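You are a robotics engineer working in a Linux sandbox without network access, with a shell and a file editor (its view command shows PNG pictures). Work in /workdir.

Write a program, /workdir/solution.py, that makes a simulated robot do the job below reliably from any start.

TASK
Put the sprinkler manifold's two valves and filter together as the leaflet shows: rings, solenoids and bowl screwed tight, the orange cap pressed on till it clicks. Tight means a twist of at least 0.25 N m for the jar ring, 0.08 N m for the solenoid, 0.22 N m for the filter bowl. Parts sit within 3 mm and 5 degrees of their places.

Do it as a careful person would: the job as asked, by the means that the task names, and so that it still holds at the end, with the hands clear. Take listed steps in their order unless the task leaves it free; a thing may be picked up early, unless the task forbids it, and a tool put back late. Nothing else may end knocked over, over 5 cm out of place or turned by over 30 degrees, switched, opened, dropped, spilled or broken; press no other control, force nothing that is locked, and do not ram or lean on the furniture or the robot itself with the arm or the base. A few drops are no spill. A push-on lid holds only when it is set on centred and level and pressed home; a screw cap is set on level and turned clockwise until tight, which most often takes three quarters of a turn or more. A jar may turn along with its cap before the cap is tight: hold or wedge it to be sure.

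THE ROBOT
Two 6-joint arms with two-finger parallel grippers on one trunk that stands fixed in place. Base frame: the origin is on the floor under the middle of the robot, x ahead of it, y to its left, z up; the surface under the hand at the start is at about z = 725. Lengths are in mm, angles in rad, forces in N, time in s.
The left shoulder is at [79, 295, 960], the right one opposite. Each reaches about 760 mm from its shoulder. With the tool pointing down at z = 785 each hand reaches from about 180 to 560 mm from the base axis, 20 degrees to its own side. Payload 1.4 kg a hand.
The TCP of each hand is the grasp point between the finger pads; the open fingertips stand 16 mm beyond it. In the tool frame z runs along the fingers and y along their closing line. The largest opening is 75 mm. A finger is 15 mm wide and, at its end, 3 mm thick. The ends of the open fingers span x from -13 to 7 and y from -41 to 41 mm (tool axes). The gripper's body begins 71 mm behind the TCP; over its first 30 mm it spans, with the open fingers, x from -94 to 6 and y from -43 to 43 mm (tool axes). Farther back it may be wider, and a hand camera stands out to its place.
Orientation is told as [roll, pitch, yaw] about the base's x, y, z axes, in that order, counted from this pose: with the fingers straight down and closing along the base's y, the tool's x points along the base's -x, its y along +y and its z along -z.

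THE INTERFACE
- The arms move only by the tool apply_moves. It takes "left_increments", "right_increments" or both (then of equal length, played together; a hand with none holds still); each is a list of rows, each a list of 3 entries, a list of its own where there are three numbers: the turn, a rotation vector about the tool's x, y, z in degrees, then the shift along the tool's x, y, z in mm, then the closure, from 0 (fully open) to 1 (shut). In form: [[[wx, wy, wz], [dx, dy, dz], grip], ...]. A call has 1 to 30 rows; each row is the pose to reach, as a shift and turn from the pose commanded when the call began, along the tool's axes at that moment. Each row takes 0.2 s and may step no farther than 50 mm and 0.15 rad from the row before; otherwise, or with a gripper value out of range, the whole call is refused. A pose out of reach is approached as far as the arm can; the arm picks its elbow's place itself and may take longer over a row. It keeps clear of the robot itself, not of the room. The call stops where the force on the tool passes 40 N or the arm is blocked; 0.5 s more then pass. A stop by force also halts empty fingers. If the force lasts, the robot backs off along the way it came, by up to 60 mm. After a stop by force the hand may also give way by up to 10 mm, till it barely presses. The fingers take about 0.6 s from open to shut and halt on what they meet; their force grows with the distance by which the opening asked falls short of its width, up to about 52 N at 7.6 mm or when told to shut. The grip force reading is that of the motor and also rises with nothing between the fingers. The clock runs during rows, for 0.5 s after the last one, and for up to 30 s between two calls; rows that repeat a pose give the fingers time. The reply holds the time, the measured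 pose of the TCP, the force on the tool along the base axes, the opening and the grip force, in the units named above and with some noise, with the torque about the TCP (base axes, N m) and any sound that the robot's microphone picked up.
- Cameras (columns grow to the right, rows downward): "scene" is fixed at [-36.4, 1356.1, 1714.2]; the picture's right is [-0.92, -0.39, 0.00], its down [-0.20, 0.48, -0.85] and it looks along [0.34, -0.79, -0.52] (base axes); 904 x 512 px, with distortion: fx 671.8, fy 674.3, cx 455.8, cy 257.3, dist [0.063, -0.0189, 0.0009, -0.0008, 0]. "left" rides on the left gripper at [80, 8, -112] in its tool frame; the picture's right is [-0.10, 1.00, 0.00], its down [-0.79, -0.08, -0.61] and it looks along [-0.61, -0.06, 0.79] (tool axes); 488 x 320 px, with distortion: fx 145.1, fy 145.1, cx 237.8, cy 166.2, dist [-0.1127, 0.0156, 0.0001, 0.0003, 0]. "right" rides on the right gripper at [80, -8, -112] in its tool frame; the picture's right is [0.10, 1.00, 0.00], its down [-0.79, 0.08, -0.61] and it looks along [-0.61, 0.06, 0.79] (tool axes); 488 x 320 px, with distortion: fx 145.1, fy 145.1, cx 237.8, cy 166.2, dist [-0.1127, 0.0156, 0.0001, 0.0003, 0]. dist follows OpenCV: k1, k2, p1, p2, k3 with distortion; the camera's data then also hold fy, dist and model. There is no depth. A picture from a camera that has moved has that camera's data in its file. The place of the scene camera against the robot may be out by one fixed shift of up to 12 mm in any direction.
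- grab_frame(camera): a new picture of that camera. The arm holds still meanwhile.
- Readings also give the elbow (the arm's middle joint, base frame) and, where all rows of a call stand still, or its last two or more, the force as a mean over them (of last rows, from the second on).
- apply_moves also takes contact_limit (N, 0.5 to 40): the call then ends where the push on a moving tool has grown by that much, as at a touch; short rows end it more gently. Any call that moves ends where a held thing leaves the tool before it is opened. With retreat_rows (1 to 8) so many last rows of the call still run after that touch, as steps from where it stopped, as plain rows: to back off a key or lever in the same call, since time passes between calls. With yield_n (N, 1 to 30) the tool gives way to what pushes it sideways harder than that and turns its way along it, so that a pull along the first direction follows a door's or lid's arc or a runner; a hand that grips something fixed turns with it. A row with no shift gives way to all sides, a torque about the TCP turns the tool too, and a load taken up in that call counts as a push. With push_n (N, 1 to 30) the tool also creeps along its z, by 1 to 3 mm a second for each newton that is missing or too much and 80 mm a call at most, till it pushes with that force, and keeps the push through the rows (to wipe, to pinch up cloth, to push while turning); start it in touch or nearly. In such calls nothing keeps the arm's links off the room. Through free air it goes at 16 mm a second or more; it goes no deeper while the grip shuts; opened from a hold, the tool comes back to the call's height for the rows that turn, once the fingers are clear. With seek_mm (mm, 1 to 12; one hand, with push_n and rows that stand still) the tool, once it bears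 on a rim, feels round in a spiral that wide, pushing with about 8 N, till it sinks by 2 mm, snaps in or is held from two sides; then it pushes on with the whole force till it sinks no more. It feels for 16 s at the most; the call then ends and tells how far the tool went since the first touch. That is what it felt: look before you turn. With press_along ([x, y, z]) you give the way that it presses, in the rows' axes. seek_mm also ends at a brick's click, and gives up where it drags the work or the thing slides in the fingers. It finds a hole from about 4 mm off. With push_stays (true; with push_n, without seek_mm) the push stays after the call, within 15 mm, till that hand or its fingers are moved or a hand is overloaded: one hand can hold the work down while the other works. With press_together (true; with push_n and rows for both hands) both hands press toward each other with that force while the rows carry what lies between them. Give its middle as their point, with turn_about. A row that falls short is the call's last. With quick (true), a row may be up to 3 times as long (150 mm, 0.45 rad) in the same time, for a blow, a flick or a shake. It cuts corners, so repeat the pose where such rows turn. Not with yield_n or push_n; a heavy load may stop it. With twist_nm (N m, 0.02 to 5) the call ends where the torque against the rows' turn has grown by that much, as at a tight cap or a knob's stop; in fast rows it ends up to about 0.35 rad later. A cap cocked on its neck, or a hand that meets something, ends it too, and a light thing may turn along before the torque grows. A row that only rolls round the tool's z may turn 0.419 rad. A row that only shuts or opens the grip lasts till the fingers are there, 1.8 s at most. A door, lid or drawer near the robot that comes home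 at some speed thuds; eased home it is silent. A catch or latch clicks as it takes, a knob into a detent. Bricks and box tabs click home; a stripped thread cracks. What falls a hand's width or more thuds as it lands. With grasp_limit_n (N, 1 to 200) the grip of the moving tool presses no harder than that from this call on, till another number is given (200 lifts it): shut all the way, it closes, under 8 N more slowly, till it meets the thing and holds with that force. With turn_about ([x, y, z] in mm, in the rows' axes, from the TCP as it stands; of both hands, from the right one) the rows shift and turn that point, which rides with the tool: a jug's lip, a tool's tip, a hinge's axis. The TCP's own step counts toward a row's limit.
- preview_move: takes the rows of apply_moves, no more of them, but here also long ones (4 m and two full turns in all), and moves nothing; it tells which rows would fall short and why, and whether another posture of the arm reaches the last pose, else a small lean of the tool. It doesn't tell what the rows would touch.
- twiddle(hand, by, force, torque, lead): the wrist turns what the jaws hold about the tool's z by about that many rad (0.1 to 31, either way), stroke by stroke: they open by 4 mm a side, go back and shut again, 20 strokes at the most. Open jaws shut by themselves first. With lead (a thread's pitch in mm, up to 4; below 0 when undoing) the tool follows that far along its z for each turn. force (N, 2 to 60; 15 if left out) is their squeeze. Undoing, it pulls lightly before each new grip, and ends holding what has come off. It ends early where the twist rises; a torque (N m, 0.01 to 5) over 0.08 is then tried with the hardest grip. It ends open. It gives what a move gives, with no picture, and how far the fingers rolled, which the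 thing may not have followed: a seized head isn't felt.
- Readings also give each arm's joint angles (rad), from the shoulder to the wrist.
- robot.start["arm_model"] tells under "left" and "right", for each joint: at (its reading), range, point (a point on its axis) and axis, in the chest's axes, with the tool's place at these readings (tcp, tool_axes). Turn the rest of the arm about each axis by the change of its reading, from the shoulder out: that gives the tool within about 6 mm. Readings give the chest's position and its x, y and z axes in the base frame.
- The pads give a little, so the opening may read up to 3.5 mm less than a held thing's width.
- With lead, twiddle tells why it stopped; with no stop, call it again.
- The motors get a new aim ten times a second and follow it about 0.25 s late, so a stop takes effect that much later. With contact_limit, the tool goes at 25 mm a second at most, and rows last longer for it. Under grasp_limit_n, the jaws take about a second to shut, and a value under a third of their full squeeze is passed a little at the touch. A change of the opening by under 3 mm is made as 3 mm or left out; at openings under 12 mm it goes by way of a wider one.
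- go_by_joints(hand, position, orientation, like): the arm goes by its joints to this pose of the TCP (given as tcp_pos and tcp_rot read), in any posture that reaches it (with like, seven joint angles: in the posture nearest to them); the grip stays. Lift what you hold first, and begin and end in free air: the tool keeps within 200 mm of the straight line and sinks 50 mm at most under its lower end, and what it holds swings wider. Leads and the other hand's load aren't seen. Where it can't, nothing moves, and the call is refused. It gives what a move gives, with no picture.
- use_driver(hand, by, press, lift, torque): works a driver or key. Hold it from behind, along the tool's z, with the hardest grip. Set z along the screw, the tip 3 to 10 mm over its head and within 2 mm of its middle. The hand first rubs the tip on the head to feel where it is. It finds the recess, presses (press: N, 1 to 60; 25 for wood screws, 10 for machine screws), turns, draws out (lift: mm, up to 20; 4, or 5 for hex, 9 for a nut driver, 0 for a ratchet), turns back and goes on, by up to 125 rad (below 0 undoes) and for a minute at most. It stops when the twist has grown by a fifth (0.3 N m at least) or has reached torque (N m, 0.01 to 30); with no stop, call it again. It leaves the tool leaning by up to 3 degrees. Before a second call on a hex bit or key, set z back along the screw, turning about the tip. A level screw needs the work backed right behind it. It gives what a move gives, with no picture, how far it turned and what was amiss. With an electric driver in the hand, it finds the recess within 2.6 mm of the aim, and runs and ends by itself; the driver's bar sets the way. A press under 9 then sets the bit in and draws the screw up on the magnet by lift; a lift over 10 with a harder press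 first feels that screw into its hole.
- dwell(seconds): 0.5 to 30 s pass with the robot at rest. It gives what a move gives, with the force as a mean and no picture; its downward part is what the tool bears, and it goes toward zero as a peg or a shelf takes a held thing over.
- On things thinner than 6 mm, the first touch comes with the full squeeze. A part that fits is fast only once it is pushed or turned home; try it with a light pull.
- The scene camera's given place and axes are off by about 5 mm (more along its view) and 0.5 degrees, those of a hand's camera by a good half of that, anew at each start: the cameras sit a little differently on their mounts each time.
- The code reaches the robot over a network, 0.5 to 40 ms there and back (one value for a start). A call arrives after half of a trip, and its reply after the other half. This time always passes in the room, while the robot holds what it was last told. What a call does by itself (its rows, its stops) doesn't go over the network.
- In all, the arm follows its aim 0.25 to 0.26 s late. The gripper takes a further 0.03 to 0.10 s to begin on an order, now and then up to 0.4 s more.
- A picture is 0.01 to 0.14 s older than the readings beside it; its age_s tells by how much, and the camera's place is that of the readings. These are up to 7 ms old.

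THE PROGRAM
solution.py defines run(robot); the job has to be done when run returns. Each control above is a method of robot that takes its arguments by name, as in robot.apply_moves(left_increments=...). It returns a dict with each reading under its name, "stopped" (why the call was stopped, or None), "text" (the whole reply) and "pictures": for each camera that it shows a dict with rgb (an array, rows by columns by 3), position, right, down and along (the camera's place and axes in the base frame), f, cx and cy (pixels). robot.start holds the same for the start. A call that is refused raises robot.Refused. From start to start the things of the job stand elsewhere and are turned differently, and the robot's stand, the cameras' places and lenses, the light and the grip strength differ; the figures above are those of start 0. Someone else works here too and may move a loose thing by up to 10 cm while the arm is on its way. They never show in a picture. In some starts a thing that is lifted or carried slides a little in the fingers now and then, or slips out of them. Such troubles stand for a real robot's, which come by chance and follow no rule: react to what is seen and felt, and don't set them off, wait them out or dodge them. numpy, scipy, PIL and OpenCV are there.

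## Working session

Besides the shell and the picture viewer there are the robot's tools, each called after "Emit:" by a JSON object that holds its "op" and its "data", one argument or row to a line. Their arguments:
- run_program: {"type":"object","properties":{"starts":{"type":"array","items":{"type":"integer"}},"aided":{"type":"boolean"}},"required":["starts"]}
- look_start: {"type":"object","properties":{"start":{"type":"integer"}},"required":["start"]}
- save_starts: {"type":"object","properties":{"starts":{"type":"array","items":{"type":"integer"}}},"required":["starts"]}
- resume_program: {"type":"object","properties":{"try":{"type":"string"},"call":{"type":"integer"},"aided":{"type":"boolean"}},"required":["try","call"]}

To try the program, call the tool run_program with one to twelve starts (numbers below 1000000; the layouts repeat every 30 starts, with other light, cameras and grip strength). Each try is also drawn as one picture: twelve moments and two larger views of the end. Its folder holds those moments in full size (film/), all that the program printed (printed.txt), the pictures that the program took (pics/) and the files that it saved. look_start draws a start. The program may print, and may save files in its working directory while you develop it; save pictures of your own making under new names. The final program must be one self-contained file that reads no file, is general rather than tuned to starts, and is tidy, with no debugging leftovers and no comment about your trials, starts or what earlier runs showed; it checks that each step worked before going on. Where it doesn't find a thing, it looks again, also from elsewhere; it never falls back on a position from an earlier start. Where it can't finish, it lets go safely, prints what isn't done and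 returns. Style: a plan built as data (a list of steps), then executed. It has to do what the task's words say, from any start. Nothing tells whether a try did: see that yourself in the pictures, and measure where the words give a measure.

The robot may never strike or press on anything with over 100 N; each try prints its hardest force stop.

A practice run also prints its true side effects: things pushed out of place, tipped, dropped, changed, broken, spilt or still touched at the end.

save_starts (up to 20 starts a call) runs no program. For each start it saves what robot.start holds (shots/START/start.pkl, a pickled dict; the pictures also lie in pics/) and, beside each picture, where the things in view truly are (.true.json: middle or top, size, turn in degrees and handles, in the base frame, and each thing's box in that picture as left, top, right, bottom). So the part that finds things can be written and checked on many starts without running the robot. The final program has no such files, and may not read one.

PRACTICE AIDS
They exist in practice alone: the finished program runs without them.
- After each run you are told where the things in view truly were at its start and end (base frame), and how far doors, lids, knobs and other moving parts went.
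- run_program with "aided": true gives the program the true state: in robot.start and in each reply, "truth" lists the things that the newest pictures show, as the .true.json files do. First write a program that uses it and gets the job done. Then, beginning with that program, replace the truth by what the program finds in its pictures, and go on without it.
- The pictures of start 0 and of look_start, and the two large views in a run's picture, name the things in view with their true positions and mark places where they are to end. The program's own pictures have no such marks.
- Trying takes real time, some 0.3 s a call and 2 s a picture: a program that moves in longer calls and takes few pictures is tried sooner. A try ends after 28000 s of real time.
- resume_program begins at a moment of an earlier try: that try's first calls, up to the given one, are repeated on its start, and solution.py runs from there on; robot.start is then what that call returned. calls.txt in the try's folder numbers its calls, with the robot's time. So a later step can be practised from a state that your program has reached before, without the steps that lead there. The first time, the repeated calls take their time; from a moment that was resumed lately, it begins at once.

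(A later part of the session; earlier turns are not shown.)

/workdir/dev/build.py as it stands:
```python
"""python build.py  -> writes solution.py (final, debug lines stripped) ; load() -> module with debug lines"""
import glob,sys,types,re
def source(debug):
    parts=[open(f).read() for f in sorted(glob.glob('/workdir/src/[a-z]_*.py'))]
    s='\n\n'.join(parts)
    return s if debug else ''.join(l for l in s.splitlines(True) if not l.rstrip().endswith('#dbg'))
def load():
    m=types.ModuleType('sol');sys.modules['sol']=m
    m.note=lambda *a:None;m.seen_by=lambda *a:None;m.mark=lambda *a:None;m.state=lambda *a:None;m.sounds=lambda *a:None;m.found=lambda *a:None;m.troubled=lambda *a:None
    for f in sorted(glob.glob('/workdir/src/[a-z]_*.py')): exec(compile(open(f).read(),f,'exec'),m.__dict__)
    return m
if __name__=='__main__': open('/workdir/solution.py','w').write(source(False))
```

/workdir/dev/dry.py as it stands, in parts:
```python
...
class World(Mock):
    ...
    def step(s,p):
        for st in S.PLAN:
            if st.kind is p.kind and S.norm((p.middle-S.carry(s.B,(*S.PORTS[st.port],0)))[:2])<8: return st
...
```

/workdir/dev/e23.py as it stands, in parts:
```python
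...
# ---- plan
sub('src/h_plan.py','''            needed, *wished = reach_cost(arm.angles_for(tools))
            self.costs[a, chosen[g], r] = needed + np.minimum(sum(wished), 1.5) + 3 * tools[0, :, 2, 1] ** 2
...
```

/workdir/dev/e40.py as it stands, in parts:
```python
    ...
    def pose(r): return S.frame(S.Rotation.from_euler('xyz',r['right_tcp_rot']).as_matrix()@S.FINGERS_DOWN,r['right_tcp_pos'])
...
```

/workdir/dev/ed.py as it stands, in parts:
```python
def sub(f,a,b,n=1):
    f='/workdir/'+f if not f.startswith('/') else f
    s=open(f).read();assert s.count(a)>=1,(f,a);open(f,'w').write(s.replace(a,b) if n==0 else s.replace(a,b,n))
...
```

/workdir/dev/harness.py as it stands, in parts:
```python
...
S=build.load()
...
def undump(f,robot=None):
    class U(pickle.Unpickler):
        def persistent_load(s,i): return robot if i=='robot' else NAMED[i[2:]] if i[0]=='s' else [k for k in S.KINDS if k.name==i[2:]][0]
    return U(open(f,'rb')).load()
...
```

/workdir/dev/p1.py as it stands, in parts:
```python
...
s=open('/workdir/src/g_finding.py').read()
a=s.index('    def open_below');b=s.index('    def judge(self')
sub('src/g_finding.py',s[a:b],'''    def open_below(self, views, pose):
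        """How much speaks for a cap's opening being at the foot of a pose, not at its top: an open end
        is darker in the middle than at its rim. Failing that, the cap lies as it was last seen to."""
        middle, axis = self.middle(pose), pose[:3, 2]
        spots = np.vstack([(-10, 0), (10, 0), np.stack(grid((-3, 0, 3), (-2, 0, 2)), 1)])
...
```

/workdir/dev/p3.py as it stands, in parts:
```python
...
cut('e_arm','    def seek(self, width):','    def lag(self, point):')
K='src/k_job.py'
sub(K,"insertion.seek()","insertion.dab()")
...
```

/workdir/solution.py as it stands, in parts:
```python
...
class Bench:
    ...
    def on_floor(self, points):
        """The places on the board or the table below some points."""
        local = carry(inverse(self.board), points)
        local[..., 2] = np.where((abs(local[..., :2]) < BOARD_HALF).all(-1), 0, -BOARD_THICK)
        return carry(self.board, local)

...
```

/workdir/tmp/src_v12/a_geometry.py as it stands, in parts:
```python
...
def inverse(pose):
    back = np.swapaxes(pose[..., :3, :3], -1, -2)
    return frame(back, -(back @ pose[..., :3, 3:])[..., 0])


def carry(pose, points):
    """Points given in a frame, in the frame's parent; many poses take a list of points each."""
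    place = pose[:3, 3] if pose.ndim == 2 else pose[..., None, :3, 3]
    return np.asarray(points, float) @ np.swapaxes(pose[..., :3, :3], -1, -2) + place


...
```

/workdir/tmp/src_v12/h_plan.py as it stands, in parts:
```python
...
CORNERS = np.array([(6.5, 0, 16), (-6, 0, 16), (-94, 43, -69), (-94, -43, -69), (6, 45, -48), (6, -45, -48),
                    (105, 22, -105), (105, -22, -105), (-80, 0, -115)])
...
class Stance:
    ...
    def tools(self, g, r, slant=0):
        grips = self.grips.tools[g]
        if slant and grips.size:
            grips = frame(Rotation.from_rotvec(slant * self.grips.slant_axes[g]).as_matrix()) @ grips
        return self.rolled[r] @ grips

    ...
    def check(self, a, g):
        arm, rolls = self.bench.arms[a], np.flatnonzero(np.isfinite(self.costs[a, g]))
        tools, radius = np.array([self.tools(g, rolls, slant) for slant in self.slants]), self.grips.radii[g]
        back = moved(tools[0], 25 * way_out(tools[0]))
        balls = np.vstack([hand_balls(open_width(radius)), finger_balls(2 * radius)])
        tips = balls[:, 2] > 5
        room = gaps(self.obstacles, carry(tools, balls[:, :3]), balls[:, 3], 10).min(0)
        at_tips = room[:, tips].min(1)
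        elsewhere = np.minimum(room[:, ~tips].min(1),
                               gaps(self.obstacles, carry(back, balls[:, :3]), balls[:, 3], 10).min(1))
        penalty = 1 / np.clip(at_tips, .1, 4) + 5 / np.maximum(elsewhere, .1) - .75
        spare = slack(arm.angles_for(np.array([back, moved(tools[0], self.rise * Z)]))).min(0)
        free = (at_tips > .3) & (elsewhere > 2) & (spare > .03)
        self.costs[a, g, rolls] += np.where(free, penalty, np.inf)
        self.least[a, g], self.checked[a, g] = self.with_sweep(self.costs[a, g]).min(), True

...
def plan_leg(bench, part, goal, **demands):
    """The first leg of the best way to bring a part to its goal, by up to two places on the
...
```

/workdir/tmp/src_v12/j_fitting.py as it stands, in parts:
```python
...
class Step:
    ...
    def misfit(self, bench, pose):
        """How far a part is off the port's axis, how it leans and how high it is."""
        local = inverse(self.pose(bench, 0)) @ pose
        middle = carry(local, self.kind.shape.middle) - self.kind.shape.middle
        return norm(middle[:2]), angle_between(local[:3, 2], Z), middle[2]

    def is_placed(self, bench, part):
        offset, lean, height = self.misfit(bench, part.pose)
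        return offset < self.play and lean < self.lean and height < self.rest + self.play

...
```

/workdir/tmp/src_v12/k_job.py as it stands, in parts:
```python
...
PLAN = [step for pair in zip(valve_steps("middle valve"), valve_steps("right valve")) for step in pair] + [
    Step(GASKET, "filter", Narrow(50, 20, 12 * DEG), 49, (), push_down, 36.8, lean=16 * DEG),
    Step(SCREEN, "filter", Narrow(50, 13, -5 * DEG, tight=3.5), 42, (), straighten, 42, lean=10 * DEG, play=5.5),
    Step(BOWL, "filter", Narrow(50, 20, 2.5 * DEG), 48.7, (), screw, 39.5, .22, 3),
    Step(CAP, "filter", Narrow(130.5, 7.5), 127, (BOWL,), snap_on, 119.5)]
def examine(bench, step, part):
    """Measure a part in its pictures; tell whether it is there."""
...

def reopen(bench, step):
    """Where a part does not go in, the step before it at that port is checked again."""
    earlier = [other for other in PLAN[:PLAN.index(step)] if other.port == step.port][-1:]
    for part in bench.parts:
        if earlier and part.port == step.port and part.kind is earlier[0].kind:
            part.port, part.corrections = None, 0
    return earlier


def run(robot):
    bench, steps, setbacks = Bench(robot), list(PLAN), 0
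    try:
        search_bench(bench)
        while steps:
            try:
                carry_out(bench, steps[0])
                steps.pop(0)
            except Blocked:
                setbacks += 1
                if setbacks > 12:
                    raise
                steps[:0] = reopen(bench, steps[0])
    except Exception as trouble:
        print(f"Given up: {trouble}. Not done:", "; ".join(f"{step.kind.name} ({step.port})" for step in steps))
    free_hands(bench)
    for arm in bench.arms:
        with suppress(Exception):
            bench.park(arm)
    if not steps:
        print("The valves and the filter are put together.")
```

```bash
cd /workdir; grep -h None tmp/t109_?.txt | sort | awk '{print $1,$2,$3,$4,$5}' | paste - - 
```

```text
026_start69/cases/0780 gasket 1.0 None 	026_start72/cases/0795 gasket 1.0 None 
026_start73/cases/0876 gasket 1.0 None 	026_start77/cases/0779 gasket 1.0 None 
026_start86/cases/0284 bonnet -0.8 None 	026_start86/cases/0288 bonnet -0.5 None 
026_start86/cases/0306 bonnet -0.5 None 	026_start86/cases/0310 bonnet -0.5 None 
026_start86/cases/0328 bonnet -0.5 None 	026_start86/cases/0332 bonnet -0.5 None 
026_start86/cases/0356 bonnet -0.5 None 	026_start86/cases/0360 bonnet -0.5 None 
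026_start86/cases/0368 bonnet -0.5 None 	026_start86/cases/0431 bonnet -0.2 None 
026_start86/cases/0453 bonnet -0.2 None 	026_start86/cases/0457 bonnet -0.2 None 
026_start86/cases/0480 bonnet -0.2 None 	026_start86/cases/0484 bonnet -0.2 None 
026_start86/cases/0505 bonnet -0.2 None 	026_start86/cases/0509 bonnet -0.2 None 
026_start86/cases/0530 bonnet -0.2 None 	026_start86/cases/0534 bonnet -0.2 None 
026_start86/cases/0555 bonnet -0.2 None 	026_start86/cases/0559 bonnet -0.2 None 
026_start86/cases/0581 bonnet -0.2 None 	026_start86/cases/0585 bonnet -0.2 None 
026_start86/cases/0606 bonnet -0.2 None 	026_start86/cases/0610 bonnet -0.2 None 
026_start86/cases/0632 bonnet -0.2 None 	026_start86/cases/0636 bonnet -0.2 None 
026_start86/cases/0658 bonnet -0.2 None 	026_start86/cases/0662 bonnet -0.2 None 
026_start86/cases/0685 bonnet -0.2 None 	026_start86/cases/0689 bonnet -0.2 None 
026_start86/cases/0711 bonnet -0.2 None 	026_start86/cases/0715 bonnet -0.2 None 
026_start88/cases/0152 spring 0.1 None 	026_start88/cases/0586 jar ring 0.0 None
027_start104/cases/1344 filter screen 0.0 None	027_start104/cases/1348 filter screen 0.1 None
027_start104/cases/1390 filter screen 0.0 None	027_start104/cases/1394 filter screen 0.1 None
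027_start104/cases/1435 filter screen 0.0 None	027_start104/cases/1439 filter screen 0.1 None
027_start104/cases/1481 filter screen 0.1 None	027_start104/cases/1485 filter screen 0.2 None
027_start104/cases/1489 filter screen 0.3 None	027_start104/cases/1523 filter screen 0.0 None
027_start104/cases/1527 filter screen 0.0 None	027_start110/cases/0169 spring 0.0 None 
027_start114/cases/0858 gasket 1.0 None 	027_start114/cases/1015 filter bowl -0.1 None
027_start114/cases/1020 filter bowl -0.1 None	027_start114/cases/1024 filter bowl -0.1 None
027_start114/cases/1058 filter bowl -0.1 None	027_start118/cases/0141 spring 0.0 None 
027_start119/cases/0782 gasket 1.0 None 	027_start93/cases/0921 gasket 1.0 None 
```

```bash
cd /workdir/dev; cat > t110.py <<'EOF'
from harness import *
import glob,sys
k0=int(sys.argv[1])
fs=sorted(glob.glob('../runs/02[67]*/cases/*examine.pkl'))
for f in fs[k0::2]:
    try: c=undump(f)
    except Exception as e: continue
    part,b=c['part'],c['b'];step=S.PLAN[c['step']]
    if part.kind is not S.PLUNGER or step.kind is not part.kind or step.misfit(b,part.pose)[0]>20: continue
    b.__dict__.setdefault('goodwill',0);part.views=c['views'];p0=part.pose;out=[]
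    for seated in (True,False):
        part.pose,part.seated=p0,seated;ok=S.examine(b,step,part)
        out.append(f"{ok} {step.is_placed(b,part)} {np.round(np.array(step.misfit(b,part.pose))*[1,57,1],1)}")
    t=c['truth']
    print(f[8:-12],len(part.views),' | '.join(out),'truth',t and (np.round(S.carry(S.inverse(step.pose(b,0)),t['at'])),t['tilt']),flush=True)
EOF
(timeout 500 python t110.py 0 > ../tmp/t110_0.txt 2>&1 &) ; timeout 500 python t110.py 1 > ../tmp/t110_1.txt 2>&1; sleep 5; sort ../tmp/t110_?.txt
```

```text
026_start61/cases/0577 2 True True [ 0.3  1.5 76.8] | True True [ 0.3  1.5 76.8] truth (array([-0., -1., 92.]), 0)
026_start61/cases/0614 2 True True [ 0.4  0.7 75.7] | True True [ 0.4  0.7 75.7] truth (array([-1.,  0., 92.]), 0)
026_start65/cases/0539 2 True True [ 0.6  0.7 77. ] | True True [ 0.6  0.7 77. ] truth (array([ 1., -2., 92.]), 0)
026_start65/cases/0580 2 True True [ 0.7  0.9 76.9] | True True [ 0.7  0.9 76.9] truth (array([ 0., -2., 92.]), 0)
026_start66/cases/0605 2 True True [ 0.4  0.9 76.3] | True True [ 0.4  0.9 76.3] truth (array([ 2.,  0., 92.]), 0)
026_start66/cases/0649 2 True True [ 0.3  1.6 77.2] | True True [ 0.3  1.6 77.2] truth (array([-0., -0., 92.]), 0)
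026_start69/cases/0523 2 True True [ 0.3  1.  77. ] | True True [ 0.3  1.  77. ] truth (array([ 2., -1., 92.]), 0)
026_start69/cases/0562 2 True True [ 0.3  1.2 77.1] | True True [ 0.3  1.2 77.1] truth (array([ 1., -2., 92.]), 0)
026_start72/cases/0516 2 True True [ 0.3  1.3 77.2] | True True [ 0.3  1.3 77.2] truth (array([ 0., -1., 92.]), 0)
026_start72/cases/0553 2 True True [ 0.5  1.  78.3] | True True [ 0.5  1.  78.3] truth (array([-0., -0., 92.]), 0)
026_start73/cases/0584 2 True True [ 0.4  0.3 76.2] | True True [ 0.4  0.3 76.2] truth (array([-0., -0., 92.]), 0)
026_start73/cases/0620 2 True True [ 0.4  1.4 75.2] | True True [ 0.4  1.4 75.2] truth (array([-2.,  1., 92.]), 0)
026_start75/cases/0520 2 True True [ 0.5  1.1 76.7] | True True [ 0.5  1.1 76.7] truth (array([-1.,  0., 92.]), 0)
026_start75/cases/0658 2 True True [ 0.4  1.3 76.1] | True True [ 0.4  1.3 76.1] truth (array([-0., -0., 92.]), 0)
026_start76/cases/0511 2 True True [ 0.4  1.3 77.8] | True True [ 0.4  1.3 77.8] truth (array([-1., -0., 92.]), 0)
026_start76/cases/0563 2 True True [ 0.7  0.7 79.9] | True True [ 0.7  0.7 79.9] truth (array([ 0.,  0., 92.]), 0)
026_start77/cases/0506 2 True True [ 0.1  0.4 76. ] | True True [ 0.1  0.4 76. ] truth (array([ 1.,  1., 92.]), 0)
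026_start77/cases/0541 2 True True [ 0.5  0.5 75.5] | True True [ 0.5  0.5 75.5] truth (array([-1.,  0., 92.]), 0)
026_start78/cases/0534 2 True True [ 0.4  2.2 77.3] | True True [ 0.4  2.2 77.3] truth (array([ 0., -0., 92.]), 0)
026_start78/cases/0580 2 True True [ 0.3  0.2 76.5] | True True [ 0.3  0.2 76.5] truth (array([ 1., -0., 92.]), 0)
027_start100/cases/0521 2 True True [ 0.   1.8 76.9] | True True [ 0.   1.8 76.9] truth None
027_start100/cases/0563 2 True True [ 0.4  1.7 77.1] | True True [ 0.4  1.7 77.1] truth None
027_start104/cases/0761 2 True True [ 0.7  1.5 79.5] | True True [ 0.7  1.5 79.5] truth None
027_start104/cases/0798 2 True True [ 0.3  1.6 76.4] | True True [ 0.3  1.6 76.4] truth None
027_start109/cases/0618 2 True True [ 0.7  2.  76.9] | True True [ 0.7  2.  76.9] truth None
027_start109/cases/0663 2 True True [ 0.4  0.7 76.7] | True True [ 0.4  0.7 76.7] truth None
027_start112/cases/0522 2 True True [ 0.2  1.4 77.3] | True True [ 0.2  1.4 77.3] truth None
027_start112/cases/0657 2 True True [ 0.4  0.8 76.6] | False True [ 0.5  0.3 75.8] truth None
027_start114/cases/0583 2 True True [ 0.7  1.9 78.2] | True True [ 0.7  1.9 78.2] truth None
027_start114/cases/0622 2 True True [ 0.2  0.8 77.6] | True True [ 0.2  0.8 77.6] truth None
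027_start116/cases/0511 2 True True [ 0.1  1.  75.8] | True True [ 0.1  1.  75.8] truth None
027_start116/cases/0552 2 True True [ 0.5  1.2 77.3] | True True [ 0.5  1.2 77.3] truth None
027_start118/cases/0582 2 True True [ 0.3  0.9 76.6] | True True [ 0.3  0.9 76.6] truth None
027_start118/cases/0627 2 True True [ 0.6  0.7 76.8] | True True [ 0.6  0.7 76.8] truth None
027_start119/cases/0517 2 True True [ 0.3  2.3 76.4] | True True [ 0.3  2.3 76.4] truth None
027_start119/cases/0553 2 True True [ 0.2  0.8 76.7] | True True [ 0.2  0.8 76.7] truth None
027_start93/cases/0645 2 True True [ 0.6  0.6 76.5] | True True [ 0.6  0.6 76.5] truth None
027_start93/cases/0684 2 True True [ 0.5  0.6 75.8] | True True [ 0.5  0.6 75.8] truth None
027_start97/cases/0496 2 True True [ 0.3  1.8 76.2] | True True [ 0.3  1.8 76.2] truth None
027_start97/cases/0634 2 True True [ 0.2  1.7 76.1] | True False [12.7 34.8 70.9] truth None
```

```bash
cd /workdir/dev; PYTHONPATH=. python - <<'EOF'
from ed import *
sub('src/h_plan.py','''        penalty = 1 / np.clip(at_tips, .1, 4) + 5 / np.maximum(elsewhere, .1) - .75
''','''        # The corners of the hand's body are far from the fingertips, so an error of its angle counts most there.
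        corners = carry(tools[0], CORNERS[2:4])
        above = (corners - self.bench.on_floor(corners))[..., 2].min(1)
        penalty = 1 / np.clip(at_tips, .1, 4) + 5 / np.maximum(elsewhere, .1) + np.maximum(10 - above, 0) / 2 - .75
''')
sub('src/k_job.py','''def reopen(bench, step):
    """Where a part does not go in, the step before it at that port is checked again."""''','''def reopen(bench, step, doubtful):
    """Where a part does not go in, the step before it at that port is checked again; in doubt, by sight alone."""''')
sub('src/k_job.py','''            part.port, part.corrections = None, 0
''','''            part.port, part.corrections, part.seated = None, 0, part.seated and not doubtful
''')
sub('src/k_job.py','reopen(bench, steps[0])','reopen(bench, steps[0], setbacks > 2)')
EOF
python build.py; python lint.py; cd ..; diff solution.py tmp/clean_v12.py; cp solution.py tmp/clean_v13.py; rm -rf tmp/src_v13; cp -r src tmp/src_v13; grep -n "reopen" dev/job.py
cd dev; cat > t111.py <<'EOF'
from harness import *
S.note=lambda *a: print('  ',*a) if a[0]=='plan' else None
for f in ('026_start77/cases/0659','027_start100/cases/1246','026_start73/cases/0742','026_start61/cases/0037'):
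    c=undump(f'../runs/{f}_examine.pkl');part,b=c['part'],c['b'];part.pose=c['best'];b.__dict__.setdefault('goodwill',0)
    leg=S.PLAN[c['step']].plan_leg(b,part);k=S.carry(leg.take,S.CORNERS[2:4]);print(f,(k-b.on_floor(k))[...,2].min())
c=undump('../tmp/lean790.pkl');b,part=c['b'],c['part']
for d in (False,True):
    part.port,part.seated='right valve',True;print([s.kind.name for s in S.reopen(b,S.PLAN[11],d)],part.port,part.seated)
EOF
python t111.py
```

```text
UNDEFINED self in top
UNDEFINED bench in top
UNDEFINED part in top
unused global run
unused local snap_on 2290 {'step'}
unused local outline 227 {'eye'}
unused attrs []
long lines 0 131
1664,1667c1664
<         # The corners of the hand's body are far from the fingertips, so an error of its angle counts most there.
<         corners = carry(tools[0], CORNERS[2:4])
<         above = (corners - self.bench.on_floor(corners))[..., 2].min(1)
<         penalty = 1 / np.clip(at_tips, .1, 4) + 5 / np.maximum(elsewhere, .1) + np.maximum(10 - above, 0) / 2 - .75
---
>         penalty = 1 / np.clip(at_tips, .1, 4) + 5 / np.maximum(elsewhere, .1) - .75
2627,2628c2624,2625
< def reopen(bench, step, doubtful):
<     """Where a part does not go in, the step before it at that port is checked again; in doubt, by sight alone."""
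---
> def reopen(bench, step):
>     """Where a part does not go in, the step before it at that port is checked again."""
2632c2629
<             part.port, part.corrections, part.seated = None, 0, part.seated and not doubtful
---
>             part.port, part.corrections = None, 0
2648c2645
<                 steps[:0] = reopen(bench, steps[0], setbacks > 2)
---
>                 steps[:0] = reopen(bench, steps[0])
   plan solenoid [('right', 50, 43.7, [-0.0, 0.0, 1.0, 569.7, -194.3, 825.4])]
026_start77/cases/0659 13.798403435774503
   plan orange cap [('left', 80, 5.8, [-0.0, -0.0, 1.0, 571.6, 81.5, 864.2])]
027_start100/cases/1246 58.30259383702787
   plan solenoid [('right', -40, 16.3, [0.0, 0.0, 1.0, 411.0, -48.0, 725.0]), ('right', 40, 13.7, [0.0, 0.0, 1.0, 636.4, -133.5, 825.4])]
026_start73/cases/0742 133.69218770710847
   plan diaphragm [('right', 55, 17.7, [-0.0, 0.0, 1.0, 624.1, -96.5, 772.3])]
026_start61/cases/0037 143.65252180722746
Traceback (most recent call last):
  File "/workdir/dev/t111.py", line 6, in <module>
    c=undump('../tmp/lean790.pkl');b,part=c['b'],c['part']
  File "/workdir/dev/harness.py", line 40, in undump
    return U(open(f,'rb')).load()
           ~~~~~~~~~~~~~~~~~~~~^^
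AttributeError: Can't get attribute 'Fake' on <module '__main__' from '/workdir/dev/t111.py'>
```

```bash
cd /workdir/dev; cat > t111.py <<'EOF'
from harness import *
class Fake: pass
c=undump('../tmp/lean790.pkl');b,part=c['b'],c['part']
for d in (False,True):
    part.port,part.seated='right valve',True;print([s.kind.name for s in S.reopen(b,S.PLAN[11],d)],part.port,part.seated)
EOF
python t111.py; cd ..; python -c "import solution"; ls runs | awk -F_start '{print $2}' | sort -n | uniq | tr '\n' ' '
```

```text
['plunger'] None True
['plunger'] None False
0 1 2 3 4 5 6 7 8 9 10 11 12 13 14 15 16 17 18 19 20 21 22 23 24 25 26 27 28 29 30 31 35 37 38 40 42 46 53 55 56 58 60 61 65 66 69 72 73 75 76 77 78 86 88 90 93 97 99 100 104 109 110 112 114 116 118 119 120 121 122 124 125 126 128 131 134 136 140 143 153 157 162 163 165 166 167 168 171 175 176 177 
```

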